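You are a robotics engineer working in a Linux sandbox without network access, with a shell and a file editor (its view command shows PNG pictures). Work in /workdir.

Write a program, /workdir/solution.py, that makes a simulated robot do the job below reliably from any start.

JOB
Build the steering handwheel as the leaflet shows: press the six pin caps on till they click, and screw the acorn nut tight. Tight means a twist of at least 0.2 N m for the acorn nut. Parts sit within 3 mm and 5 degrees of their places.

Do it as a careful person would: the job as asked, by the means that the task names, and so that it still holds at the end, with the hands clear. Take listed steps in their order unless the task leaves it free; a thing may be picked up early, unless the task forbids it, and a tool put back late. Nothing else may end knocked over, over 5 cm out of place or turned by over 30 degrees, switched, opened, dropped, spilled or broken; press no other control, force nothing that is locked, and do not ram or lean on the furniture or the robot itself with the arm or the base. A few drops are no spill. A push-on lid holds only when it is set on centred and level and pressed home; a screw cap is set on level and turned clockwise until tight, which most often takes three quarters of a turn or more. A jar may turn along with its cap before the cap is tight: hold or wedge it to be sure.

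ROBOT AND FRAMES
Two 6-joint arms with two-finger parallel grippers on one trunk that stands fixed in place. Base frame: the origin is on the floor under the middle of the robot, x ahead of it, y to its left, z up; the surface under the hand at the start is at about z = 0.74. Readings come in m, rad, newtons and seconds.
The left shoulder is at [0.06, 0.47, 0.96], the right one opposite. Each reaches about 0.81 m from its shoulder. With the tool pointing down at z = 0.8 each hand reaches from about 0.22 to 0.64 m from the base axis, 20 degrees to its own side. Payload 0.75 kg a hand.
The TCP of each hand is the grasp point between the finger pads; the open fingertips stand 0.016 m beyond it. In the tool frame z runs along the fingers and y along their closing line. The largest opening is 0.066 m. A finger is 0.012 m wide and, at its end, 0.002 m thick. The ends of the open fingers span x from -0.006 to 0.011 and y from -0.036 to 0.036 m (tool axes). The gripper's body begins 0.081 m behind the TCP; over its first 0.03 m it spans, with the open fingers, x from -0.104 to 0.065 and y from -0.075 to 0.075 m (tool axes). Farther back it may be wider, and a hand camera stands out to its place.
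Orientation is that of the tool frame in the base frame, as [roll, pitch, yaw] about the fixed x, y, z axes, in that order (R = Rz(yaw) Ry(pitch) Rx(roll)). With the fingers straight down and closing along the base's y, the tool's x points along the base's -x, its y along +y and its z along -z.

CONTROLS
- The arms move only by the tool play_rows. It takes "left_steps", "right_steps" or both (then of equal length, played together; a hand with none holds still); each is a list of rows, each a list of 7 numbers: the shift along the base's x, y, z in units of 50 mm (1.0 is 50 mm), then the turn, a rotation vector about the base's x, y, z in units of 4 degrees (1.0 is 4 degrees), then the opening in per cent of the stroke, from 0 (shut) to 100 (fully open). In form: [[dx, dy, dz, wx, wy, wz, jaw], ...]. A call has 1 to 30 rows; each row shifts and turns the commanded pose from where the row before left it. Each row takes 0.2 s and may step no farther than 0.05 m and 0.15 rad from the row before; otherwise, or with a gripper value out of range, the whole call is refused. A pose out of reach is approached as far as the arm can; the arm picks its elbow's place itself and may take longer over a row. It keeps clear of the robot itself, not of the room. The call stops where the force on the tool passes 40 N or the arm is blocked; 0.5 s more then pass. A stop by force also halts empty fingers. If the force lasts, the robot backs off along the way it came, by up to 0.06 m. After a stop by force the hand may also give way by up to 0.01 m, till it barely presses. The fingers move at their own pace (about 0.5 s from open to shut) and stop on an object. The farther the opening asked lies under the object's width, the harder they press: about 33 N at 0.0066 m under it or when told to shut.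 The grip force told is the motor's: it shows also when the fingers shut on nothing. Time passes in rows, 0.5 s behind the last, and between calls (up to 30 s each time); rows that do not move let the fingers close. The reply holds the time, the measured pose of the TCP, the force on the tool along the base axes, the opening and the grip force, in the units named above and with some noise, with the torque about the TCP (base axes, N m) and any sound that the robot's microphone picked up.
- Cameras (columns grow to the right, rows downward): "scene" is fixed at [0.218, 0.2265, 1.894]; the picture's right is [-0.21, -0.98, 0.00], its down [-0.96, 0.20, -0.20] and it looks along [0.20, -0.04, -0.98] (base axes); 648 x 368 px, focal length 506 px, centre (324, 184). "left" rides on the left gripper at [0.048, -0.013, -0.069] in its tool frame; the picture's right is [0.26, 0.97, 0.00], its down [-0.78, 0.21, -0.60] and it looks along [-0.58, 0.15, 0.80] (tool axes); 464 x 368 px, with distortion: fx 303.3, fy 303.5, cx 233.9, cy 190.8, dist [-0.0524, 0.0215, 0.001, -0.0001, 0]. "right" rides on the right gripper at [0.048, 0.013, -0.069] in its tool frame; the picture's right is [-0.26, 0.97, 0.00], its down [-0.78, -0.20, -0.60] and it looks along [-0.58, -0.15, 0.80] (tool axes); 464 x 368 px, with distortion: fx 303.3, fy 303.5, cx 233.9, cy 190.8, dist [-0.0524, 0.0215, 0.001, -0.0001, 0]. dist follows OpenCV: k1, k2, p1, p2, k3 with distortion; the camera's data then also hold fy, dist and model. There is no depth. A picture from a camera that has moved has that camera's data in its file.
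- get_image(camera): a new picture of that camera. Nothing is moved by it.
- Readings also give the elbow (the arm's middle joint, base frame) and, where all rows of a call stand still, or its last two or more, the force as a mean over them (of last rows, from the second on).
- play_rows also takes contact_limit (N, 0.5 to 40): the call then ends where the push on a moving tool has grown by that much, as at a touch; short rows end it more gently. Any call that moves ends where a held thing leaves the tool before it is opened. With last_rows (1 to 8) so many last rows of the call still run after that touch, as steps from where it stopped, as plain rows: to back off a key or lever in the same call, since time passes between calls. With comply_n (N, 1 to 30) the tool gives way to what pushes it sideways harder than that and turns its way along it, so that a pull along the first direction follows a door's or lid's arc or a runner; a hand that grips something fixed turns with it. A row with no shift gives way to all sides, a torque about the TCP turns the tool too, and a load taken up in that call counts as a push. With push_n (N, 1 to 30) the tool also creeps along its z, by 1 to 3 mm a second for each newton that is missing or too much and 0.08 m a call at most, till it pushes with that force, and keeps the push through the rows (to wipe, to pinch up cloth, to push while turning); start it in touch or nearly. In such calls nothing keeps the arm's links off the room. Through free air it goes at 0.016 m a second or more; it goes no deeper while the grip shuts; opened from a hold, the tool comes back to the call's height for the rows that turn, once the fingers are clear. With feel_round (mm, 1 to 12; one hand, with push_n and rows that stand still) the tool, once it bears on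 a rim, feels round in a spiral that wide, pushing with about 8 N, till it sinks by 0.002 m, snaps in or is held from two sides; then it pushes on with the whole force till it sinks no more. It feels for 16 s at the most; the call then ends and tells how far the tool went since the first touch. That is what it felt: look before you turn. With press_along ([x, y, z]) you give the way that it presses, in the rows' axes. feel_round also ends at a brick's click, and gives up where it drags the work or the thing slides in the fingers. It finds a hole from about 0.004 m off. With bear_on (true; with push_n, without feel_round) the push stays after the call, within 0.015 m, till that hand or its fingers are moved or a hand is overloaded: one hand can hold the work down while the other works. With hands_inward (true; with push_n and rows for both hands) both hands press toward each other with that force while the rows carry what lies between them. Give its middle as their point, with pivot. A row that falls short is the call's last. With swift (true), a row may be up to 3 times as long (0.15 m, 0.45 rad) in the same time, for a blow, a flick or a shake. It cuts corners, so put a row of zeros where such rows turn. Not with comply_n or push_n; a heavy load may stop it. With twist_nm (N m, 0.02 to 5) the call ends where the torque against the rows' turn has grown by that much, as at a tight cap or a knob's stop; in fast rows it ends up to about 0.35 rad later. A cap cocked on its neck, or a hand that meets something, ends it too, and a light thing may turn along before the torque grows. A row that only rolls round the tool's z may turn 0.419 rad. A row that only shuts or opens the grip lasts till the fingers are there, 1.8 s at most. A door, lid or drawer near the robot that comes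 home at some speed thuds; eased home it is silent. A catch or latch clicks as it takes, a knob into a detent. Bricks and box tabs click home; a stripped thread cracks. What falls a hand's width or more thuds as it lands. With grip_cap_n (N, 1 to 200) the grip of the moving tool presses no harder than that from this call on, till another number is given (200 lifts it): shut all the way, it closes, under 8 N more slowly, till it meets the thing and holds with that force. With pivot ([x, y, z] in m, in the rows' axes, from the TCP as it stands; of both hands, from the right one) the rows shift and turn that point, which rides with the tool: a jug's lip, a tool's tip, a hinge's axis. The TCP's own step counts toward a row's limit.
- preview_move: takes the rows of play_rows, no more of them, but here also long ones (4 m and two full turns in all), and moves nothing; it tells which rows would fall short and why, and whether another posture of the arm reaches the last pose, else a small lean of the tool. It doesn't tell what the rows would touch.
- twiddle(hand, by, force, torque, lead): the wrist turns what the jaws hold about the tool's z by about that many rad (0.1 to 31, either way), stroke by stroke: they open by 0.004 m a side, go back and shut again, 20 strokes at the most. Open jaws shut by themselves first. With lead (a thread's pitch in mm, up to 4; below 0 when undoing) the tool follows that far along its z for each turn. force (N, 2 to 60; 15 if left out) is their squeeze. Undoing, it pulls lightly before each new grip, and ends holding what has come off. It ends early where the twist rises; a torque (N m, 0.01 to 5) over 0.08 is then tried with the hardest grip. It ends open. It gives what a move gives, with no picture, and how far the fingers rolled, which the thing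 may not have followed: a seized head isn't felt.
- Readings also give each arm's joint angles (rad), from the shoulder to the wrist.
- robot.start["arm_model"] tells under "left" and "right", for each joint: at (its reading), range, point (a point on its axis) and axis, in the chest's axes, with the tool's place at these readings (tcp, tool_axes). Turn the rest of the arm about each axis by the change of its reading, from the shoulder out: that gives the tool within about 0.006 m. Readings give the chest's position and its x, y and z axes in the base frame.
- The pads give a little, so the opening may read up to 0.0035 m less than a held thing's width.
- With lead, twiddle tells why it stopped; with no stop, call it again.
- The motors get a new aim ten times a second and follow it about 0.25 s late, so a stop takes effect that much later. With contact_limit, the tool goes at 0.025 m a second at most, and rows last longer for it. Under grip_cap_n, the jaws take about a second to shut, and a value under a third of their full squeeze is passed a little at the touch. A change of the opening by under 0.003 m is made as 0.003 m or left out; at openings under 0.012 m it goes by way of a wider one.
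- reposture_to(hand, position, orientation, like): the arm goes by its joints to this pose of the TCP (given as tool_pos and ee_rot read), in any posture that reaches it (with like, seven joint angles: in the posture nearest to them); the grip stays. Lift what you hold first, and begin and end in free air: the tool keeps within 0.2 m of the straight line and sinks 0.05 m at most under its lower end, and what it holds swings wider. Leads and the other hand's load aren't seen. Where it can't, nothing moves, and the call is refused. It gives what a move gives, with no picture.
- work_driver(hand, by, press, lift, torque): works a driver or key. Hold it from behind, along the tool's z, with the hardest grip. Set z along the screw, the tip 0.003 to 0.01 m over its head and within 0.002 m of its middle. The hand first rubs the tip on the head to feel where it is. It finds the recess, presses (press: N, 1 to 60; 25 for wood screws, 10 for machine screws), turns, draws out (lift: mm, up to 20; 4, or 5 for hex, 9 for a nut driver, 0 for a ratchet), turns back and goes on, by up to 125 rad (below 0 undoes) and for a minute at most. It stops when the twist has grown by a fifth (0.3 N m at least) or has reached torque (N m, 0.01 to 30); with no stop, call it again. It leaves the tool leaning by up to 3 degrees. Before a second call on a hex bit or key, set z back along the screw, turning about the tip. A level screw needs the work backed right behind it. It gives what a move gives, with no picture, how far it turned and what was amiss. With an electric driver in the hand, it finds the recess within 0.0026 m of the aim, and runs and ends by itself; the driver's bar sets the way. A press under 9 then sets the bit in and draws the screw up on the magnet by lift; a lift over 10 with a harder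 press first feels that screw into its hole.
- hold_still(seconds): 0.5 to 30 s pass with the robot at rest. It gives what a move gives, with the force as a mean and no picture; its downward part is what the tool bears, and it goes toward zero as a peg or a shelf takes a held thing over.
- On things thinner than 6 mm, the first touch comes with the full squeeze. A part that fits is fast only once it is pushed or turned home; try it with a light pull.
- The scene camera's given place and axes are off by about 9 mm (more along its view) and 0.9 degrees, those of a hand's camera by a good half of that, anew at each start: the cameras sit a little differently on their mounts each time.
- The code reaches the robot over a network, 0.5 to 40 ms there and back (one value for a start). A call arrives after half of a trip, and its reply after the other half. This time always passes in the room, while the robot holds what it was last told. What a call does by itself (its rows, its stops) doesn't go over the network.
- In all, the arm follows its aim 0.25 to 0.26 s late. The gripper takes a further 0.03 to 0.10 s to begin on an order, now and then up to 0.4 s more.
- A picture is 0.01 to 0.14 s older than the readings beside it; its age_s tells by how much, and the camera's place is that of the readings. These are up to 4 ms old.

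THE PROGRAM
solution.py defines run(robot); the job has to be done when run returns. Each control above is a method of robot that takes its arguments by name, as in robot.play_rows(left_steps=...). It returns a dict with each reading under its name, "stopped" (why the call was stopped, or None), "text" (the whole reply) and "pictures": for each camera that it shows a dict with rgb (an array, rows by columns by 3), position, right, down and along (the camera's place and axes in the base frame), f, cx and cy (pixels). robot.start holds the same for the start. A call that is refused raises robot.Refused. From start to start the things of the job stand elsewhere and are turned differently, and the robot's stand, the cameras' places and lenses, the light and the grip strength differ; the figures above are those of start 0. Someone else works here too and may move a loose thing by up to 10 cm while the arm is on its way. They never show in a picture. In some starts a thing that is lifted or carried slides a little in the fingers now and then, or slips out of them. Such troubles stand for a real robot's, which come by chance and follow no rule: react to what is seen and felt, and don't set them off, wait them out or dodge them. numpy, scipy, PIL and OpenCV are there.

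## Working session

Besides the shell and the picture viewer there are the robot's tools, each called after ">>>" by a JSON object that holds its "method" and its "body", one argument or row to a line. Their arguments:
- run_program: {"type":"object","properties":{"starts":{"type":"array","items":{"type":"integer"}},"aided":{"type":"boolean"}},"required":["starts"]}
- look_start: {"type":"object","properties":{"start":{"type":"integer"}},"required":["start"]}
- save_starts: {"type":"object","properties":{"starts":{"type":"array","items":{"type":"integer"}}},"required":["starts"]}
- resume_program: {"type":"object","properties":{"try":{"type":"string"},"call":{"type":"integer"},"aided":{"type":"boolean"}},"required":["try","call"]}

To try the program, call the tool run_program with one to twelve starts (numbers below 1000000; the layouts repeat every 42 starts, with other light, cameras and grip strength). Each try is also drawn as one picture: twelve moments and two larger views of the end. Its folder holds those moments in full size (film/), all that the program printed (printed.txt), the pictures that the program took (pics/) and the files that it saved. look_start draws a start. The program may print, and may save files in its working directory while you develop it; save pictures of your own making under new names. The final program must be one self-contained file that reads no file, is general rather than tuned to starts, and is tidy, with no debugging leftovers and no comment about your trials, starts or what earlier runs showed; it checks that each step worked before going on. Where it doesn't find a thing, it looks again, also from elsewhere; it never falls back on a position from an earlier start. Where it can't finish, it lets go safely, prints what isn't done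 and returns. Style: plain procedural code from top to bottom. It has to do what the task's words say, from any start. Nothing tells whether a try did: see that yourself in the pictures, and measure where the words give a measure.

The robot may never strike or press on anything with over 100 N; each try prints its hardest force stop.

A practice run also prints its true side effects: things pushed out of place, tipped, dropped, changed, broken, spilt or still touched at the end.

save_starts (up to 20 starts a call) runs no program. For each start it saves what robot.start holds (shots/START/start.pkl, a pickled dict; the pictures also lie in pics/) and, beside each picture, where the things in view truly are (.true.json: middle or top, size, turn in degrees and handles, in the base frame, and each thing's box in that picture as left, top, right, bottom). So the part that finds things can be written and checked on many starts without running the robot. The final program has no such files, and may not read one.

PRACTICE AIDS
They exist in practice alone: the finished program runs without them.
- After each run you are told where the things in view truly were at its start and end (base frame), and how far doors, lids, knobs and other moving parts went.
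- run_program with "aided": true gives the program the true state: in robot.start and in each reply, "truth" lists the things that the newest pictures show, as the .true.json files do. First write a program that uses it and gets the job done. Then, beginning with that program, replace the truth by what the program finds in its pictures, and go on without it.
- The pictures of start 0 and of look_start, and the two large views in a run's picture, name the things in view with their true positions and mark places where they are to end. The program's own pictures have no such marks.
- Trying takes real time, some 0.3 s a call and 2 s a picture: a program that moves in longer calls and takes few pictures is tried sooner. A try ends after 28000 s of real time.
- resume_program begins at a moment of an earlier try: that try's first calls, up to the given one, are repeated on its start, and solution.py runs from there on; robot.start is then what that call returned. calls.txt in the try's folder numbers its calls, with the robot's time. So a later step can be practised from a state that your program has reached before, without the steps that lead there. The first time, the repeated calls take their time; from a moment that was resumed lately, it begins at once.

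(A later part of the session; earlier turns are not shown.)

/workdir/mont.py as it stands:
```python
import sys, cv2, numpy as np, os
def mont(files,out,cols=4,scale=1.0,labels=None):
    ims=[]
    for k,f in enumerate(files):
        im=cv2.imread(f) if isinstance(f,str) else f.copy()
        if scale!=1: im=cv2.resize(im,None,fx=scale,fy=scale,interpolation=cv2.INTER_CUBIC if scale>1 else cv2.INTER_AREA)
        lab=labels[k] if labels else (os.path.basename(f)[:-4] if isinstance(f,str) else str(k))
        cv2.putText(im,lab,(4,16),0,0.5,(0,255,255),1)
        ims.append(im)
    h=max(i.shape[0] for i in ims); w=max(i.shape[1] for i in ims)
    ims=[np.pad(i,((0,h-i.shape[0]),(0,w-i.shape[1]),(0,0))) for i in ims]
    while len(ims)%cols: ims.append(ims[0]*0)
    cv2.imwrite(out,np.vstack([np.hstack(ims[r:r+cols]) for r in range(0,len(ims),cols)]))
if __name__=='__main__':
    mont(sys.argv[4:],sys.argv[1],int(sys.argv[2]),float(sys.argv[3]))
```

```bash
cd /workdir && cat dev/views.py dev/full.py; ls runs/039_start62/pics | wc -l; head -20 runs/039_start62/calls.txt; cat runs/039_start62/pics/$(ls runs/039_start62/pics | grep json | sed -n 30p)
```

```text
"""rebuilds the views of a run from rec.pkl with a saved job's calibration"""
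from dbg import *
import glob
def load(run):
    d=glob.glob('/workdir/runs/%s_start%s'%tuple(run.split(':')))[0]; f=open(d+'/rec.pkl','rb'); R=[('start',pickle.load(f))]
    try:
        while 1: R.append(pickle.load(f))
    except EOFError: pass
    return d,R
def job_at(d,n):
    ks=sorted(int(x.split('_')[-1][:-4]) for x in glob.glob(d+'/job_[0-9]*.pkl')); k=max([x for x in ks if x<=n] or ks[:1])
    job=pickle.load(open(d+'/job_%d.pkl'%k,'rb')); job['robot']=Fake(); [t.setdefault('perched',False) for t in job['things']]; return job
def view_at(d,R,n,job=None):
    job=job or job_at(d,n); assert R[n][0]=='get_image',R[n][0]
    take_readings(job,next(r for k,r in R[n::-1] if k!='get_image')); h=list(R[n][1]['pictures'])[0]; job['robot'].pic=R[n][1]['pictures'][h]; job['robot'].truth=R[n][1].get('truth')
    return job,look(job,h)
def crop(view,p,r=45,n=300,edges=None):
    c=project(view,placed(inverse(view['pose']),np.array(p))); s=n/2/r; M=np.array([[s,0,n/2-s*c[0]],[0,s,n/2-s*c[1]]])
    im=cv2.warpAffine(np.clip(view['image'][:,:,::-1],0,255).astype(np.uint8),M,(n,n),flags=cv2.INTER_CUBIC)
    for e,col in edges or []:
        for u in project(view,placed(inverse(view['pose']),e[:,:3])): cv2.circle(im,tuple(np.round(M@np.r_[u,1]).astype(int)),1,col,-1)
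    return im
def sheet(ims,cols,name='/tmp/m.png'):
    ims=ims+[np.zeros_like(ims[0])]*(-len(ims)%cols); cv2.imwrite(name,np.vstack([np.hstack(ims[i:i+cols]) for i in range(0,len(ims),cols)]))
from dbg import *
import traceback
def run(robot):
    import shutil; shutil.copy(lib.__file__,'lib_used.py'); robot=Logged(robot); spy(); trace(); f=lib.fit_part; p=lib.prepare; g=lib.fasten; box={}
    def fit_part(job,kind,slots):
        save(job,'job_%d.pkl'%robot.n); robot.note('MARK',robot.n,kind,list(slots)); r=f(job,kind,slots); robot.note('fit_part',kind,r); box['s']=box.get('s','')+(kind[0] if r else kind[0].upper()+'!'); return r
    def fasten(job,thing):
        r=g(job,thing); robot.note('fasten',thing['kind'],r); box['s']=box.get('s','')+('+' if r else '-!'); return r
    def prepare(job): box['job']=job; return p(job)
    lib.fit_part=fit_part; lib.prepare=prepare; lib.fasten=fasten
    try: lib.run(robot)
    except Exception: print(traceback.format_exc()[-600:])
    print(box.get('s')); save(box['job'],'job_end.pkl')
    if robot.truth: pickle.dump(robot.get_image(camera='scene')['truth'],open('end.pkl','wb'))
210
1 3.4 s play_rows
2 5.8 s play_rows
3 5.8 s get_image
4 7.2 s play_rows
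5 7.2 s get_image
6 8.6 s play_rows
7 8.7 s get_image
8 9.9 s play_rows
9 9.9 s get_image
10 16.5 s play_rows
11 16.5 s get_image
12 23.3 s play_rows
13 24.1 s play_rows
14 24.1 s get_image
15 28.0 s play_rows
16 28.0 s get_image
17 30.7 s play_rows
18 30.7 s get_image
19 35.5 s play_rows
20 35.5 s get_image
{"position": [0.4262, 0.1409, 1.0157], "right": [0.3643, 0.9298, 0.0529], "down": [0.8243, -0.3483, 0.4464], "along": [0.4334, -0.1189, -0.8933], "f": 303.3, "cx": 233.9, "cy": 190.8, "fy": 303.5, "dist": [-0.0524, 0.0215, 0.001, -0.0001, 0], "model": "radial", "age_s": 0.056}
```

```bash
cd /workdir && cat dev/src/90_run.py dev/src/80_fitting.py
```

```text
# ---------------------------------------------------------------- the job

STEPS = (("spoke", (0, 2, 4)), ("spoke", (1, 3, 5)), ("ring", (0,)), ("cap", range(6)), ("plate", (0,)), ("nut", (0,)))


def new_job(robot):
    job = {"robot": robot, "frame": {"kind": "frame"}, "things": [], "last seen": None, "heard": "",
           "setbacks": 0, "misses": 0, "chance": np.random.default_rng(0),
           "sightings": [], "places": [], "back": np.full(len(ACROSS), BACK),
           **{hand: new_arm(robot.start, hand) for hand in HANDS}}
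    take_readings(job, robot.start)
    return job


def prepare(job):
    """Finds everything and sets the frame where it can be worked on. Returns what went wrong, or None."""
    if not calibrate_arms(job, 5):
        return "the wheel frame was not found"
    if not survey(job):
        return "not found: " + ", ".join(missing(job))
    choose_stations(job)
    for _ in range(4):
        if make_room(job) and shift_wheel(job, yaw_of(job["frame"]["pose"]), 0.012) and calibrate_arms(job, 3):
            return None
        job["setbacks"] += 1
        find_wheel(job)
    return "the frame could not be set in a free place"


def build(job):
    """Takes the leaflet's steps in their order. Returns what went wrong, or None."""
    job["setbacks"] = 0
    for kind, slots in STEPS:
        if kind != "spoke":
            del job["stations"][:-1]
        for tries in itertools.count():
            slack, wanted = [thing for thing in wheel_parts(job)[1:] if not thing["fast"]], open_slots(job, kind, slots)
            if not slack and not wanted:
                break
            if job["setbacks"] > 8 or tries > 30:
                return f"a {kind} could not be {'made fast' if slack else 'fitted'}, and the later steps are not done"
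            done = fasten(job, slack[0]) if slack else fit_part(job, kind, wanted)
            job["setbacks"], job["misses"] = (0, 0) if done else (job["setbacks"] + 1, job["misses"])
    return None


def run(robot):
    job = new_job(robot)
    try:
        trouble = prepare(job) or build(job)
    except robot.Refused as refusal:
        trouble = f"the robot refused a move ({refusal})"
    for hand in HANDS:
        forget_command(job[hand])
        if job[hand]["held"]:
            put_down(job, hand, job[hand]["held"]["origin"])
        elif job[hand]["jaw"] == 0:
            let_go(job, hand)
        park(job, hand)
    print("The handwheel is built." if trouble is None else "The handwheel is not finished: " + trouble)


# ---------------------------------------------------------------- fitting the parts

# For each kind: the radius and height of its seat, the height at which it meets its pin, the
# height over the seat down to which the fingers take it, and by how much they may fall short of that.
SEATS = {"spoke": (PIN_CIRCLE, SLOT_FLOOR, PIN_TOP, 0.0105, 0.004),
         "ring": (0.0, RIM_TOP, PIN_TOP, 0.002, 0.005),
         "cap": (PIN_CIRCLE, RIM_TOP + RING_HEIGHT, PIN_TOP, 0.003, 0.0034),
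         "plate": (0.0, RIM_TOP, STUD_TOP, 0.001, 0.005),
         "nut": (0.0, RIM_TOP + PLATE_HEIGHT, STUD_TOP, 0.007, 0.0034)}
# The nut's pitch and way down the stud, and the torque for it: twice what counts as tight.
PITCH, THREAD, TIGHT = 0.0015, 0.0092, 0.4
# A held cap shines, and so seems this much nearer the camera's side of the hand than it is.
GLARE = 0.0009


def seat_of(kind, slot):
    return level(yaw=slot * SIXTH) @ level(SEATS[kind][0], 0, SEATS[kind][1])


def open_slots(job, kind, slots):
    taken = [thing["slot"] for thing in wheel_parts(job)[1:] if thing["kind"] == kind]
    return [slot for slot in slots if slot not in taken]


def present(job, hand, kind, slots):
    """Brings the wheel to its station, turned so that a hand reaches some of these seats upright."""
    frame, angles = job["frame"]["pose"], (np.arange(6) + 0.5 if kind == "ring" else np.array(slots)) * SIXTH
    radius, turns = PIN_CIRCLE if kind == "ring" else SEATS[kind][0], np.arange(-175, 176, 5) * DEG

    def reach(middle, turn):
        ways = heading(yaw_of(frame) + angles[:, None] + turn).T
        cramped = (kind == "spoke") & (middle[0] + HANDLES * ways[..., 0] < DECK_FRONT + 0.03)
        return distance_from(job, hand, middle + radius * ways) + cramped

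    reached = reach(job["stations"][0], turns)
    enough = max(HANDY, reached.min() + 0.012)
    if reach(frame[:2, 3], 0.0).min() < enough and job["setbacks"] % 3 < 2:
        return shift_wheel(job, yaw_of(frame), 0.03)
    score = np.clip((enough - reached) / 0.012, 0, 1).sum(1) - 2 * reached.min(1) - 0.15 * np.abs(turns)
    return shift_wheel(job, yaw_of(frame) + turns[np.argmax(score + 0.1 * whim(job, len(turns)))], 0.012)


def plan_fitting(job, hand, thing, slots):
    kind = thing["kind"]
    turns = [0] if kind == "spoke" else range(0, 360, 60 if kind == "ring" else 30)
    seats = [(slot, seat_of(kind, slot) @ level(yaw=turn * DEG)) for slot in slots for turn in turns]
    goals = [{"slot": slot, "seat": seat, "pose": raised(job["frame"]["pose"] @ seat, SEATS[kind][3])}
             for slot, seat in seats]
    for goal in goals:
        goal["cost"] = 0.5 * distance_from(job, hand, goal["pose"][:3, 3])
    return best_transfer(job, hand, thing, goals, {"ring": 30, "nut": 0}.get(kind, 10))


def thread_on(job, hand, seat):
    """Lowers the held part onto its pin, trying anew where it lands on the tip. Returns whether it is on."""
    arm, kind = job[hand], job[hand]["held"]["kind"]
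    _, floor, top, lowest, leeway = SEATS[kind]
    entry = top - floor

    def over(height):
        return raised(job["frame"]["pose"] @ seat, height) @ inverse(arm["hold"]) @ level(aside)

    if not carry(job, hand, raised(job["frame"]["pose"] @ seat, entry + 0.028)):
        return False
    for aside in np.array([0, 0, 0.0007, -0.0007]) + GLARE * (kind == "cap"):
        for shift, clearance in ((0.003, 0.012), (0.001, 0.002)):
            view = look(job, hand)
            if not (track_held(job, view, hand, shift / 2, 8 * shift) and track_wheel(job, view, shift, 8 * shift)):
                return False
            if clearance > 0.005:
                move(job, hand, over(entry + 0.02), step=0.005)
            descend(job, hand, over(entry + clearance))
        if descend(job, hand, over(entry - 0.004), 0.002, 4.0) < 0.0022:
            descend(job, hand, over(lowest), 0.003, 5.0 if kind in SMALL else 12.0)
        if gap(tool_pose(arm), over(lowest))[2] < leeway:
            return True
        move(job, hand, raised(tool_pose(arm), gap(over(entry + 0.028), tool_pose(arm))[2]), step=0.01)
    return False


def clicked(job):
    """Whether a cap was heard to snap on, and not to pop off again."""
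    return job["heard"].rfind("snap") > job["heard"].rfind("pop")


def press_home(job, cap):
    """Presses on a cap with the fingertips, harder and harder. Returns whether it clicked."""
    def touching(yaw):
        return pointing(placed(cap["pose"], np.array([0, 0, CAP_HEIGHT])), yaw)

    ways = [(hand, turn, facing(tool_pose(job[hand])) + turn) for hand in HANDS for turn in np.arange(-4, 4) * 45 * DEG]
    cost, hand, yaw = min((awkwardness(job, hand, touching(yaw), 0.005, loose(job)) + 0.05 * abs(turn) + 0.3 * whim(job)
                           + np.linalg.norm(gap(touching(yaw), tool_pose(job[hand]))[:3]), hand, yaw)
                          for hand, turn, yaw in ways)
    if cost == np.inf:
        return False
    arm = job[hand]
    park(job, other(hand))
    arm["jaw"] = STROKE
    travel(job, hand, raised(touching(yaw), 0.04))
    if not on_seat(job, hand, cap):
        return False
    arm["jaw"] = 0.005
    travel(job, hand, raised(touching(yaw), 0.02))
    descend(job, hand, raised(touching(yaw), 0.001), 0.003, 3.0)
    touch = tool_pose(arm)
    for force in range(12, 49, 6):
        if clicked(job) or job["reply"][hand + "_ft_force"][2] > 32 or push(job, hand, touch, force - 3, force):
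            break
    move(job, hand, raised(touch, 0.008), step=0.003, free=False)
    move(job, hand, raised(touch, 0.05))
    return clicked(job) and on_seat(job, hand, cap)


def tighten(job, hand):
    """Turns the held nut on in small steps, pressing so that the wheel stays put. Returns whether it is tight."""
    arm, tool, torque = job[hand], tool_pose(job[hand]), 0.0
    for turn in range(0, 25, 2):
        if torque < TIGHT:
            push(job, hand, tool @ level(yaw=turn * DEG), *((14,) if turn else (5, 10, 14)))
            torque = -np.dot(job["reply"][hand + "_torque"], forward(arm, arm["angles"])[0][:3, 2])
    push(job, hand, tool_pose(arm), 7, 0)
    return torque >= TIGHT


def screw_down(job, nut):
    """Screws the nut down on its stud, with a fresh grip now and then. Returns whether it is tight."""
    hand, grip, floor = job["main hand"], pointing([0, 0, 0.003], np.pi / 6), SEATS["nut"][1]
    arm, down, tight = job[hand], False, False
    for _ in range(12):
        height, first = nut["seat"][2, 3] - floor, yaw_of(nut["seat"])
        if arm["width"] > GRIP_WIDTH["nut"] + 0.005 and not close_on(job, hand, nut, grip):
            let_go(job, hand)
            find_wheel(job)
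            break
        if down:
            down, tight = False, tighten(job, hand)
        else:
            reply = job["robot"].twiddle(hand=hand, by=3 * np.pi, force=20, torque=0.06, lead=1000 * PITCH)
            take_readings(job, reply)
            forget_command(arm)
            height = max(0.0, height - PITCH * reply["fingers rolled"] / (2 * np.pi))
            down = "twist" in (reply["stopped"] or "") or height == 0
        yaw = yaw_of(inverse(job["frame"]["pose"]) @ tool_pose(arm) @ inverse(grip))
        nut["seat"] = level(z=floor + height * (not tight), yaw=first + wrapped(yaw - first, SIXTH))
        let_go(job, hand)
        wheel_parts(job)
        if tight:
            break
    return on_seat(job, hand, nut) and tight


def seat_error(job, view, thing):
    """How far a part is seen to lie off its seat, in the seat's axes; None if it is not seen there."""
    if not view or not track_wheel(job, view, 0.002, 1 * DEG):
        return None
    seat = thing["pose"]
    spin = {"spoke": 1, "ring": 0.3, "nut": 20}.get(thing["kind"], 0)
    spread = (0.001, 0.001, 0.004, 1.5 * DEG, 1.5 * DEG, spin * DEG)
    found = fit(view, [thing], spread, neighbours(job, [thing]))
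    return untwist(inverse(seat) @ found["pose"]) if merit_of(found) > 0.6 else None


def on_seat(job, hand, thing):
    """Whether a part is seen on its seat, from where the hand is or from other sides. If not, it is off the list."""
    if job[hand]["jaw"] < STROKE:
        set_jaw(job, hand, STROKE)
    for side in (None, 0, 90, -90):
        view = look(job, hand) if side is None else look_at(job, hand, thing["pose"][:3, 3], 0.2, side)
        error = seat_error(job, view, thing)
        if error is not None and (np.abs(error[:5]) < (0.002, 0.002, 0.004, 3 * DEG, 3 * DEG)).all():
            return True
        if side == 0:
            find_wheel(job)
    job["things"], job["last seen"] = without(job["things"], thing), thing["pose"][:2, 3]
    return False


def fasten(job, thing):
    """Presses a cap home or screws the nut tight. Returns whether it is fast."""
    if thing["kind"] == "nut":
        thing["fast"] = screw_down(job, thing)
    else:
        if job["setbacks"] > 1:
            present(job, job["main hand"], "cap", [thing["slot"]])
        thing["fast"] = press_home(job, thing)
    return thing["fast"]


def fit_part(job, kind, slots):
    """Tries to set a part on one of these seats. Returns whether it did."""
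    if not make_room(job):
        return False
    pairs = [(hand, thing) for hand in fitters(job, kind) for thing in loose(job, kind) if not thing["fallen"]]
    if not pairs:
        return False
    hand, thing = min(pairs, key=lambda pair: distance_from(job, pair[0], pair[1]["pose"][:3, 3]) + 0.02 * whim(job))
    if not present(job, hand, kind, slots):
        return False
    way = plan_fitting(job, hand, thing, slots)
    if way["cost"] == np.inf and kind != "ring" and job["setbacks"] % 3 == 1:
        relocate(job, thing)
    if way["cost"] == np.inf or not pick(job, way):
        return False
    job["heard"] = ""
    if not thread_on(job, hand, way["seat"]):
        if holding(job, hand):
            put_down(job, hand, thing["origin"])
        else:
            let_go(job, hand)
        find_wheel(job)
        return False
    thing.update(seat=raised(way["seat"], THREAD * (kind == "nut")), slot=way["slot"], fast=kind not in SMALL)
    job["things"].append(thing)
    if kind == "nut":
        job[hand]["held"] = None
        return True
    let_go(job, hand, 0.01)
    if kind == "cap" and not clicked(job):
        return True
    thing["fast"] = True
    return on_seat(job, hand, thing)
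```

```bash
cd /workdir && tail -90 runs/039_start65/calls.txt | awk '{printf "%s ", $0; if (NR%6==0) print ""}'; echo; cat dev/dbg.py
```

```text
1163 1444.9 s play_rows 1164 1446.4 s play_rows 1165 1452.0 s play_rows 1166 1452.0 s get_image 1167 1458.8 s get_image 1168 1466.2 s play_rows 
1169 1466.2 s get_image 1170 1468.7 s play_rows 1171 1468.7 s get_image 1172 1470.7 s play_rows 1173 1471.3 s play_rows 1174 1472.1 s play_rows 
1175 1473.4 s play_rows 1176 1474.9 s play_rows 1177 1480.6 s play_rows 1178 1480.6 s get_image 1179 1487.7 s get_image 1180 1495.1 s play_rows 
1181 1495.1 s get_image 1182 1497.5 s play_rows 1183 1497.5 s get_image 1184 1498.6 s play_rows 1185 1499.3 s play_rows 1186 1500.0 s play_rows 
1187 1501.4 s play_rows 1188 1502.9 s play_rows 1189 1508.4 s play_rows 1190 1508.4 s get_image 1191 1515.3 s get_image 1192 1522.8 s play_rows 
1193 1522.8 s get_image 1194 1525.2 s play_rows 1195 1525.2 s get_image 1196 1526.9 s play_rows 1197 1527.6 s play_rows 1198 1528.3 s play_rows 
1199 1529.6 s play_rows 1200 1531.1 s play_rows 1201 1536.7 s play_rows 1202 1536.7 s get_image 1203 1544.1 s get_image 1204 1551.6 s play_rows 
1205 1551.6 s get_image 1206 1554.0 s play_rows 1207 1554.0 s get_image 1208 1555.0 s play_rows 1209 1555.8 s play_rows 1210 1556.5 s play_rows 
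1211 1557.8 s play_rows 1212 1559.3 s play_rows 1213 1565.0 s play_rows 1214 1565.0 s get_image 1215 1572.3 s get_image 1216 1579.6 s play_rows 
1217 1579.6 s get_image 1218 1582.0 s play_rows 1219 1582.0 s get_image 1220 1583.2 s play_rows 1221 1584.0 s play_rows 1222 1584.7 s play_rows 
1223 1586.0 s play_rows 1224 1587.5 s play_rows 1225 1593.0 s play_rows 1226 1593.0 s get_image 1227 1600.3 s get_image 1228 1607.7 s play_rows 
1229 1607.7 s get_image 1230 1609.3 s play_rows 1231 1609.3 s get_image 1232 1610.6 s play_rows 1233 1611.4 s play_rows 1234 1612.1 s play_rows 
1235 1613.4 s play_rows 1236 1614.9 s play_rows 1237 1620.6 s play_rows 1238 1620.6 s get_image 1239 1627.9 s get_image 1240 1635.4 s play_rows 
1241 1635.4 s get_image 1242 1637.7 s play_rows 1243 1637.7 s get_image 1244 1639.0 s play_rows 1245 1639.7 s play_rows 1246 1640.4 s play_rows 
1247 1641.8 s play_rows 1248 1643.3 s play_rows 1249 1648.8 s play_rows 1250 1648.8 s get_image 1251 1656.1 s get_image 1252 1660.5 s play_rows 

"""debug helpers"""
import sys; sys.path[:0]=['/workdir/dev','/workdir']
import lib, pickle, numpy as np, cv2
from lib import *
from mont import mont
np.set_printoptions(suppress=True,linewidth=200,precision=2)
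def mm(v): return np.r_[np.array(v[:3])*1e3,np.degrees(v[3:])]
def overlay(view,group,others=(),zoom=True,n=368):
    e=visible_edges(view,group,others); uv=project(view,placed(inverse(view['pose'])@group[0]['pose'],e[:,:3]))
    im=np.clip(view['image'][:,:,::-1],0,255).astype(np.uint8); M=np.eye(3)[:2]; size=im.shape[1::-1]
    if zoom and len(uv):
        lo,hi=uv.min(0),uv.max(0); c=(lo+hi)/2; r=min(max((hi-lo).max()*.6,25),230); s=n/2/r
        M=np.array([[s,0,n/2-s*c[0]],[0,s,n/2-s*c[1]]]); size=(n,n)
    im=cv2.warpAffine(im,M,size,flags=cv2.INTER_CUBIC)
    for u in uv: cv2.circle(im,tuple(np.round(M@np.r_[u,1]).astype(int)),0 if M[0,0]<1.5 else 1,(0,255,0),-1)
    return im
def picture(view):
    im=np.clip(view['image'][:,:,::-1],0,255).astype(np.uint8).copy()
    cv2.drawContours(im,cv2.findContours(view['open'],cv2.RETR_LIST,cv2.CHAIN_APPROX_NONE)[0],-1,(255,0,255),1)
    return im
class Fake:
    def get_image(s,camera): return {'pictures':{camera:s.pic}}
def truth_pose(t):
    yaw=np.radians(t['yaw']); T=level(*t['centre'][:2],t['foot_top_z'][0],yaw)
    return T@level(0.0077) if t['name']=='wheel spoke' else T
def save(job,name):
    pickle.dump({k:v for k,v in job.items() if k!='robot'},open(name,'wb'))
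def restore(robot,name):
    job=pickle.load(open(name,'rb')); job['robot']=robot; take_readings(job,robot.start); return job
def truth(job,cam='scene'):
    return job['robot'].get_image(camera=cam)['truth']
def say(job,h,goal,tag=''):
    r=job['reply']; print(tag,'err',mm(gap(tool_pose(job[h]),goal)),'F',r.get(h+'_mean force',r[h+'_ft_force']),'w',r[h+'_width'],r['stopped'] or '',r.get('sound',''))
KIND={'wheel spoke':'spoke','pin cap':'cap','acorn nut':'nut','hub plate':'plate','face ring':'ring'}
def cheat(job,tr):
    job['frame']={'kind':'frame','pose':job['places'][-1].copy()}
    job['things']=[{'kind':KIND[t['name']],'pose':truth_pose(t),'seat':None,'fallen':0,'perched':False} for t in tr if t['name'] in KIND]
FITS=[]; VIEWS=[]; KEEP=[]
def spy():
    f0=lib.fit_edges; f1=lib.fit
    def fe(view,expected,edges,spread):
        r=f0(view,expected,edges,spread)
        if sys._getframe(1).f_code.co_name!="fit": note(view,expected,edges,r,sys._getframe(1).f_code.co_name)
        return r
    def ff(view,group,spread,others=()):
        r=f1(view,group,spread,others)
        if sys._getframe(2).f_code.co_name=="spot_parts": return r
        sh=r['pose']@inverse(group[0]['pose'])
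        note(view,group[0]['pose'],visible_edges(view,[{**t,'pose':sh@t['pose']} for t in group],others),r,sys._getframe(1).f_code.co_name+' '+group[0]['kind']); return r
    def note(view,expected,e,r,name):
        uv=project(view,placed(inverse(view['pose'])@r['pose'],e[:,:3])); im=np.clip(view['image'][:,:,::-1],0,255).astype(np.uint8).copy()
        ok=refine(view,inverse(view['pose'])@r['pose'],e,np.full(6,1e-7),np.zeros(6),(2,))[2] if len(e) else []
        for u,k in zip(uv,ok): cv2.circle(im,tuple(np.round(u).astype(int)),0,(0,255,0) if k else (255,0,255),-1)
        VIEWS.append((name,view,expected,e,r)) if KEEP else 0
        d=mm(untwist(inverse(expected)@r['pose']))
        cv2.putText(im,'%d %s %s q%.2f n%d'%(len(FITS),name,view['hand'][0],r['share'],r['matched']),(3,348),0,.45,(0,255,255)); cv2.putText(im,' '.join('%.1f'%x for x in d),(3,364),0,.45,(0,255,255))
        import os; os.makedirs('fits',exist_ok=True); cv2.imwrite('fits/%03d.png'%len(FITS),im); FITS.append((name,r['share'],r['matched'],d))
    lib.fit_edges=fe; lib.fit=ff; lib.SPY=True
import os, time as _time
class Logged:
    """wraps the robot: log.txt with one line a call, replies kept for replay"""
    def __init__(s,robot): s.r=robot; s.start=robot.start; s.Refused=robot.Refused; s.n=0; s.f=open('log.txt','w'); s.rec=open('rec.pkl','wb'); pickle.dump(robot.start,s.rec); s.truth=robot.start.get('truth')
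    def note(s,*a): print('    ',*a,file=s.f,flush=True)
    def __getattr__(s,name):
        def call(**k):
            st=[]; f=sys._getframe(1)
            while f and f.f_code.co_filename.endswith('lib.py') or f and f.f_code.co_name in('run',) : st.append(f.f_code.co_name); f=f.f_back
            st='>'.join(x for x in st[::-1] if x not in('run','play','look','<genexpr>','<listcomp>'))
            r=getattr(s.r,name)(**k); s.n+=1; pickle.dump((name,r),s.rec); s.rec.flush(); s.truth=r.get('truth') or s.truth
            h=k.get('hand') or k.get('camera') or ('left' if 'left_steps' in k else 'right'); line='%d %.0fs %s %s %s'%(s.n,r.get('time',0),name[:4],h[0],st)
            if name!='get_image':
                line+=' p%s F%s w%.1f'%(np.round(np.array(r[h+'_tool_pos'])*1e3).astype(int),np.round(r[h+'_ft_force']).astype(int),r[h+'_width']*1e3)
                extra=[l for l in r['text'].split('\n') if not l.startswith(('left_','right_','time','chest'))]
                if r['stopped']: line+=' STOP '+str(r['stopped'])[:150]
                if r.get('heard'): line+=' HEARD '+str(r['heard'])
                if name!='play_rows' or 'push_n' in k: line+=' | '+' / '.join(extra)[:400]
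            print(line,file=s.f,flush=True); return r
        return call
class Replay:
    class Refused(Exception): pass
    def __init__(s,folder):
        s.f=open(folder+'/rec.pkl','rb'); s.start=pickle.load(s.f); s.n=0; s.truth=s.start.get('truth'); s.hook=None
    def note(s,*a): pass
    def __getattr__(s,name):
        def call(**k):
            n,r=pickle.load(s.f); s.n+=1; s.truth=r.get('truth') or s.truth
            assert n==name,(s.n,n,name)
            if s.hook: s.hook(s.n)
            return r
        return call
def draw(job,s=330):
    im=np.full((int(.7*s),int(1.5*s),3),235,np.uint8); P=lambda p:(int((.75-p[1])*s),int((.85-p[0])*s))
    def discs(d,c,t=1):
        for x in d: cv2.circle(im,P(x),int(x[2]*s),c,t)
    if 'edges' in job: n,r,l=job['edges']; cv2.rectangle(im,P((n,r)),P((1,l)),(90,90,90))
    cv2.polylines(im,[np.array([P(p) for p in zip(job['back'],ACROSS)])],False,(200,0,200))
    for h in HANDS: discs([np.r_[job[h]['shoulder'][:2],HANDY]],(200,200,120))
    if 'stations' in job: discs(wheel_room(job,2)[[0,5,-1]],(0,160,0))
    for t in everything(job): discs(footprint(t),(0,0,255) if 'stations' in job and t.get('seat',0) is None and (blocking(job,t) or remote(job,t)) else (0,0,0),1 if t['kind'] in('frame','ring','nut') else -1)
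    return im
def true_of(job,thing):
    tr=[t for t in job['robot'].truth or [] if KIND.get(t['name'],t['name'].split()[-1])==thing['kind']]
    c=placed(thing['pose'],np.array([-.0077*(thing['kind']=='spoke'),0,BOUNDS[thing['kind']][2]/2]))
    if not tr: return 'no truth'
    t=min(tr,key=lambda t:np.linalg.norm(np.array(t['centre'])-c)); per={'spoke':360,'cap':1e-9,'plate':1e-9}.get(thing['kind'],60)
    return 'true-est %s yaw %.0f tilt %s'%(np.round((np.array(t['centre'])-c)*1e3).astype(int),wrapped(t['yaw']-np.degrees(yaw_of(thing['pose'])),per),t['tilt'])
def trace():
    import functools
    def wrap(name,after):
        f=getattr(lib,name)
        def g(job,*a,**k):
            r=f(job,*a,**k)
            try: s=after(job,r,*a,**k)
            except Exception as e: s='trace error %r'%e
            job['robot'].note(name,s); return r
        setattr(lib,name,g)
    last=lambda:'#%d q%.2f n%d d%s'%(len(FITS)-1,*FITS[-1][1:3],FITS[-1][3].round(1)) if FITS else ''
    wrap('track',lambda job,r,v,t,*a:'%s %s %s %s'%(t['kind'],r,last(),true_of(job,t)))
    wrap('track_wheel',lambda job,r,*a:'%s %s %s'%(r,last(),true_of(job,job['frame'])))
    wrap('track_held',lambda job,r,v,h,*a:'%s %s %s'%(r,last(),true_of(job,job[h]['held'])))
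    wrap('confirm',lambda job,r,t:'%s %s %s%s %s %s'%(t['kind'],r,'fallen%d'%t['fallen']*bool(t['fallen']),' perched'*t['perched'],'q%.2f'%max(f[1] for f in FITS[-(13 if t['kind'] in SMALL else 6 if t['perched'] else 2):]),true_of(job,t)))
    wrap('pick',lambda job,r,w:'%s %s %s cost %.1f lean %.0f'%(w['thing']['kind'],w['hand'],r,w['cost'],np.degrees(np.arccos(-w['approach'][2,2].clip(-1,1)))))
    wrap('descend',lambda job,r,h,g,*a:'%s F%.0f'%(mm(gap(tool_pose(job[h]),g))[[0,1,2,5]].round(1),job['reply'][h+'_ft_force'][2]))
    wrap('seat_error',lambda job,r,v,t:'%s %s %s'%(t['kind'],None if r is None else mm(r).round(1),last()))
    for n in ('thread_on','shift_wheel','make_room','search','find_wheel','survey','calibrate_arms','relocate','press_home','tighten','screw_down','close_on','on_seat'): wrap(n,lambda job,r,*a:str(r))
    wrap('best_stroke',lambda job,r,ch:'%s share %.2f of %s'%(r[0],r[2],mm(ch).round()))
def mark(job,tag):
    n=job['robot'].n; save(job,'job_%s.pkl'%tag); print('mark',tag,n,'t=%.0f'%job['reply']['time'],flush=True); job['robot'].note('MARK',tag,n)

def replay(folder,probe):
    """runs a probe offline on recorded replies, in /tmp/replay"""
    import importlib,shutil; shutil.rmtree('/tmp/replay',ignore_errors=True); os.makedirs('/tmp/replay'); os.chdir('/tmp/replay')
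    try: importlib.import_module(probe).run(Replay(folder))
    except (EOFError,AssertionError) as e: print('replay ended',repr(e))

def resume(robot,run,n):
    import glob
    d=glob.glob('/workdir/runs/%s_start%s'%tuple(run.split(':')))[0]; job=pickle.load(open(d+'/job_%s.pkl'%n,'rb')); robot=Logged(robot); robot.n=n; job['robot']=robot; spy(); trace()
    job.setdefault('last seen',None); job.setdefault('setbacks',0); job.setdefault('misses',0); job.setdefault('chance',np.random.default_rng(0)); [job[h].setdefault('unloaded',np.inf) for h in HANDS]
    for t in job['things']: t.setdefault('fallen',False); t.setdefault('perched',False)
    if 'left_tool_pos' in robot.start: take_readings(job,robot.start)
    return job
def brief(job,kinds):
    return [(t['centre'],t['yaw'],t['tilt']) for t in job['robot'].get_image(camera='scene')['truth'] if KIND.get(t['name'],t['name'][6:]) in kinds]
```

View /workdir/runs/039_start64/film.png

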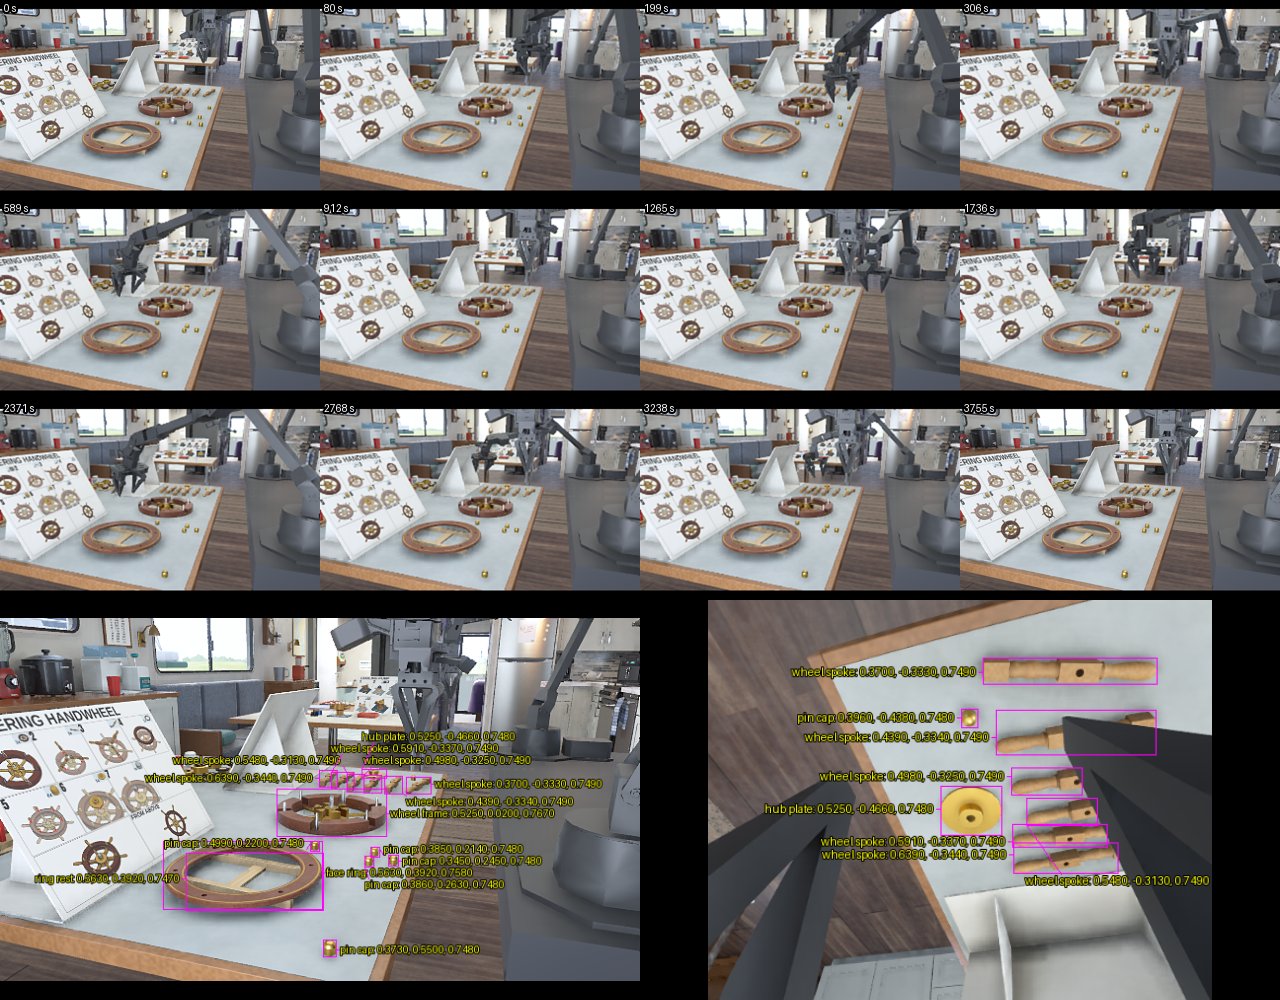

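```bash
cd /workdir && for s in 61 62 63 64 65 66 67 68; do d=runs/039_start$s; echo $s $(stat -c %y $d/solution.py | cut -c12-19) $(ls -tr $d/pics | head -1 | xargs -I{} stat -c %y $d/pics/{} | cut -c12-19) $(stat -c %y $d/film.png | cut -c12-19); done; awk '$2>195 && $2<330' runs/039_start64/calls.txt | awk '{printf "%s %s %s | ", $1,$2,substr($4,1,4)}'; ls runs/039_start64/pics | grep png | sort -n | sed -n 45,100p | tr '\n' ' '
```

```text
61 01:17:26 00:00:00 00:00:00
62 01:17:27 00:00:00 00:00:00
63 01:17:26 00:00:00 00:00:00
64 01:17:45 00:00:00 00:00:00
65 01:17:45 00:00:00 00:00:00
66 01:17:26 00:00:00 00:00:00
67 01:17:45 00:00:00 00:00:00
68 01:17:45 00:00:00 00:00:00
143 195.7 play | 144 198.6 play | 145 199.3 play | 146 199.3 get_ | 147 200.3 play | 148 200.3 get_ | 149 201.4 play | 150 202.1 play | 151 202.8 play | 152 203.5 play | 153 204.8 play | 154 205.9 play | 155 206.8 play | 156 209.7 play | 157 210.4 play | 158 211.1 play | 159 211.8 play | 160 212.6 play | 161 213.9 play | 162 215.4 play | 163 216.7 play | 164 216.7 get_ | 165 218.1 play | 166 220.2 play | 167 223.5 play | 168 224.2 play | 169 224.2 get_ | 170 225.3 play | 171 225.3 get_ | 172 226.3 play | 173 227.0 play | 174 227.8 play | 175 228.6 play | 176 229.8 play | 177 231.0 play | 178 231.7 play | 179 234.6 play | 180 235.4 play | 181 236.1 play | 182 236.8 play | 183 237.5 play | 184 238.2 play | 185 239.5 play | 186 241.1 play | 187 242.4 play | 188 242.4 get_ | 189 243.7 play | 190 245.4 play | 191 247.9 play | 192 248.8 play | 193 248.8 get_ | 194 249.8 play | 195 249.8 get_ | 196 250.8 play | 197 251.5 play | 198 252.2 play | 199 252.9 play | 200 254.2 play | 201 255.3 play | 202 256.1 play | 203 258.6 play | 204 259.3 play | 205 260.0 play | 206 260.7 play | 207 261.4 play | 208 262.7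 play | 209 264.2 play | 210 265.5 play | 211 265.5 get_ | 212 266.6 play | 213 269.2 play | 214 269.9 play | 215 269.9 get_ | 216 271.0 play | 217 271.0 get_ | 218 272.1 play | 219 272.8 play | 220 273.5 play | 221 274.8 play | 222 275.9 play | 223 276.9 play | 224 278.8 play | 225 279.7 play | 226 280.4 play | 227 281.1 play | 228 281.8 play | 229 283.1 play | 230 284.7 play | 231 286.0 play | 232 286.0 get_ | 233 287.3 play | 234 290.7 play | 235 294.2 play | 236 294.9 play | 237 294.9 get_ | 238 296.1 play | 239 296.1 get_ | 240 297.0 play | 241 297.7 play | 242 298.4 play | 243 299.1 play | 244 300.4 play | 245 301.5 play | 246 302.4 play | 247 303.6 play | 248 304.9 play | 249 306.4 play | 250 307.9 play | 251 307.9 get_ | 252 309.4 play | 253 309.4 get_ | 254 310.5 play | 255 313.9 play | 256 316.8 play | 257 316.8 get_ | 258 318.3 play | 259 318.3 get_ | 260 321.7 play | 261 324.6 play | 262 324.6 get_ | 263 329.1 play | 264 329.8 play | 265 329.8 get_ | 103_right.png 107_left.png 110_left.png 116_right.png 118_right.png 139_right.png 145_left.png 147_left.png 165_left.png 170_left.png 172_left.png 189_left.png 195_right.png 197_right.png 215_right.png 221_left.png 223_left.png 240_left.png 244_left.png 246_left.png 262_left.png 268_right.png 270_right.png 283_right.png 285_right.png 289_left.png 291_left.png 295_right.png 298_right.png 303_left.png 309_right.png 313_left.png 315_left.png 319_right.png 321_right.png 323_right.png 325_right.png 330_left.png 333_left.png 335_left.png 337_left.png 340_right.png 344_left.png 346_left.png 350_right.png 353_left.png 355_left.png 359_right.png 361_right.png 365_left.png 369_right.png 373_left.png 376_left.png 379_right.png 381_right.png 384_right.png 
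```

```bash
cd /workdir && cat dev/src/70_handling.py
```

```text
# ---------------------------------------------------------------- picking and placing

# A part's width across the fingers, and the fingertips' height over its underside.
GRIP_WIDTH = {"spoke": SPOKE_SIDE, "cap": 2 * CAP_RADIUS, "nut": 2 * NUT_FLAT, "plate": 2 * BOSS_RADIUS,
              "ring": RIM_OUT - RIM_IN, "frame": RIM_OUT - RIM_IN}
GRIP_HEIGHT = {"spoke": 0.0085, "cap": 0.0015, "nut": 0.004, "plate": 0.007, "ring": -0.001, "frame": 0.012}
PLAY = 0.014


def grips(kind, steepest=48):
    """The ways to take a part: a cost, and the tool's pose in the part's frame before and after it shuts."""
    leans, rolls = (0, 10, 20, 30, 38, 44, 48), (0,)
    if kind in ("frame", "ring"):
        spots = [(PIN_CIRCLE * heading(angle), angle + side * np.pi / 2)
                 for angle in (np.arange(6) + 0.5) * SIXTH for side in (-1, 1)]
        leans = (0, 15, -15, 30, -30)
    elif kind == "spoke":
        spots = [(0.009 * heading(yaw), yaw) for yaw in (0, np.pi)]
        leans, rolls = (0, 10, -10, 20, -20, 30), (0, 10, -10, 20, -20)
    else:
        spots = [(np.zeros(2), yaw * DEG) for yaw in (range(30, 360, 60) if kind == "nut" else range(0, 360, 30))]
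    ways = []
    for (spot, yaw), lean, roll in itertools.product(spots, leans, rolls):
        if abs(lean) <= steepest:
            slant = 0.004 * np.sin(lean * DEG)
            grip = pointing(np.r_[spot + slant * heading(yaw), GRIP_HEIGHT[kind] + abs(slant)], yaw, lean * DEG)
            approach = grip @ PADS @ twist([0, 0, 0, roll * DEG, 0, 0]) @ inverse(PADS)
            ways.append((0.012 * abs(lean) + 0.03 * abs(roll), approach, grip))
    return ways


def righting_grips(kind):
    """The ways to take a fallen part: a cost, the tool's pose there, and its pose when the part is set down.

    The best ways tip the part toward upright; the others only take it to where there is room for that.
    """
    if kind == "spoke":
        def rolled(yaw, roll):
            return twist([-0.033, 0, SPOKE_SIDE / 2, roll * DEG, 0, 0]) @ pointing([0, 0, -0.0035], yaw)
        return [(0.5, rolled(yaw, -20 * side), raised(rolled(yaw, 38 * side), 0.003))
                for yaw in (0, np.pi) for side in (-1, 1)]

    def leaning(point, yaw, lean):
        tool = pointing(np.zeros(3), yaw, lean * DEG)
        return level(*point - (tool @ PADS)[:3, 3]) @ tool
    middle = np.array([0, 0, BOUNDS[kind][2] / 2])
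    tipping = [(0.5, leaning(middle, yaw, first), leaning(middle + [0, 0, 0.001], yaw, second))
               for yaw, first, second in ((np.pi, 40, -28), (np.pi, 45, -18), (0, -30, 38), (0, -20, 44))]
    return tipping + [(2.0 + abs(np.sin(2 * yaw)) / 2 + 0.01 * lean, *[leaning(middle, yaw, lean)] * 2)
                      for yaw in np.arange(12) * 30 * DEG for lean in (0, 15, 30, 42)]


def best_transfer(job, hand, thing, goals, steepest=48):
    """The least awkward way for a hand to take a part and bring it to one of these costed poses."""
    kind = thing["kind"]
    others, opening = without(everything(job), thing), GRIP_WIDTH[kind] + PLAY
    if kind in ROUND and not thing["fallen"]:
        outward = bearing(thing["pose"][:3, 3] - job[hand]["shoulder"])
        thing["pose"] = thing["pose"] @ level(yaw=outward - yaw_of(thing["pose"]))
    goals = [goal for goal in goals if footprint({**thing, "pose": goal["pose"]})[:, 0].min() > DECK_FRONT + 0.025]
    best, goals = {"cost": np.inf}, sorted(goals, key=lambda goal: goal["cost"])
    ways = [(cost + awkwardness(job, hand, thing["pose"] @ approach, opening, others), approach, grip)
            for cost, approach, grip in (righting_grips(kind) if thing["fallen"] else grips(kind, steepest))]
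    for cost, approach, grip in sorted(ways, key=lambda way: way[0]):
        for goal in goals:
            if cost + goal["cost"] > best["cost"] - 0.08 or cost == np.inf:
                break
            total = cost + goal["cost"] + 0.05 * abs(gap(goal["pose"], thing["pose"])[5])
            if total < best["cost"] - 0.08:
                total += awkwardness(job, hand, goal["pose"] @ grip, opening - 0.004, others)
            if total < best["cost"] - 0.08:
                best = {**goal, "cost": total, "hand": hand, "thing": thing, "from": thing["pose"],
                        "approach": approach, "grip": grip}
    return best


def close_on(job, hand, thing, approach):
    """Comes down on a thing, following it with the camera, and shuts the fingers. Returns whether they hold it."""
    arm, width = job[hand], GRIP_WIDTH[thing["kind"]]
    lies = any(thing is part for part in loose(job))
    cramped = lies and awkwardness(job, hand, thing["pose"] @ approach, width + PLAY, neighbours(job, [thing])) > 3
    park(job, other(hand))
    arm["jaw"] = STROKE
    if not travel(job, hand, thing["pose"] @ approach @ level(z=-0.065)):
        return False
    for shift, turn, height in ((0.006, 8 * DEG, 0.046 if cramped else 0.028), (0.0015, 1.5 * DEG, None)):
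        view = look(job, hand)
        if not (track(job, view, thing, shift, turn) if lies else track_wheel(job, view, shift, turn / 2)):
            return False
        arm["jaw"] = width + (0.01 if cramped else PLAY)
        if height and move(job, hand, raised(thing["pose"] @ approach, height)):
            return False
    if not cramped:
        move(job, hand, raised(thing["pose"] @ approach, 0.018), step=0.01)
    if any(descend(job, hand, raised(thing["pose"] @ approach, height)) > 0.003
           for height in (np.linspace(0.04, 0, 6) if cramped else [0])):
        return False
    return abs(set_jaw(job, hand, 0) - width) < 0.005


def let_go(job, hand, wider=PLAY):
    """Opens the fingers a little and lifts them clear."""
    arm = job[hand]
    set_jaw(job, hand, min(arm["width"] + wider, STROKE))
    arm["held"] = None
    tool = tool_pose(arm)
    move(job, hand, tool @ level(z=-0.02), raised(tool, 0.035) @ level(z=-0.03), step=0.015)


def pick(job, way):
    """Picks a part up. If that fails, the part is off the list and has to be looked for again."""
    hand, thing, arm = way["hand"], way["thing"], job[way["hand"]]
    on_rest = level(*job["rest"][0, :2], TABLE + REST_HEIGHT, yaw_of(way["from"]))
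    thing["pose"], thing["origin"] = way["from"], on_rest if thing["kind"] == "ring" else way["from"]
    gripped = close_on(job, hand, thing, way["approach"])
    job["things"], job["last seen"] = without(job["things"], thing), thing["pose"][:2, 3]
    if gripped:
        tool = tool_pose(arm)
        slip = untwist(inverse(tool @ PADS) @ thing["pose"] @ way["approach"] @ PADS) * [1, 0, 1, 0, 1, 0]
        arm["held"], arm["hold"] = thing, PADS @ twist(slip) @ inverse(way["grip"] @ PADS)
        move(job, hand, raised(tool, 0.025), step=0.01)
    if gripped and holding(job, hand):
        return True
    job["misses"] += 1
    let_go(job, hand)
    return False


def holding(job, hand):
    return job[hand]["width"] > GRIP_WIDTH[job[hand]["held"]["kind"]] - 0.005


def carry(job, hand, goal):
    """Brings the held part to a pose in free air. Returns whether it is there and still in the hand."""
    there = travel(job, hand, goal @ inverse(job[hand]["hold"]), 0.08)
    job["last seen"] = held_pose(job[hand])[:2, 3]
    return there


def put_down(job, hand, goal):
    """Sets the held part down on the table or its rest, and takes it into the list if it is seen there."""
    arm, thing = job[hand], job[hand]["held"]
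    if not carry(job, hand, raised(goal, 0.025)):
        goal = flattened(held_pose(arm), goal[2, 3])
    if holding(job, hand):
        descend(job, hand, goal @ inverse(arm["hold"]), 0.004, 4.0)
    thing.update(pose=flattened(held_pose(arm), goal[2, 3]), seat=None, perched=False)
    let_go(job, hand)
    set_jaw(job, hand, STROKE)
    sure = not thing["fallen"] and not job["setbacks"] and track(job, look(job, hand), thing, 0.003, 3 * DEG)
    if sure or confirm(job, thing):
        job["things"].append(thing)
```

```bash
cd /workdir && python -c "
import cv2,numpy as np,glob
ids=['244_left','246_left','262_left']
fs=sorted(glob.glob('runs/039_start64/pics/*.png'),key=lambda f:int(f.split('/')[-1].split('_')[0]))
fs=[f for f in fs if 215<=int(f.split('/')[-1].split('_')[0])<=345]
ims=[]
for f in fs[:16]:
    im=cv2.resize(cv2.imread(f),(348,276)); cv2.putText(im,f.split('/')[-1],(3,270),0,.5,(0,255,255)); ims.append(im)
cv2.imwrite('/tmp/m.png',np.vstack([np.hstack(ims[i:i+4]) for i in range(0,16,4)]))
"
```

```text
(no output)
```

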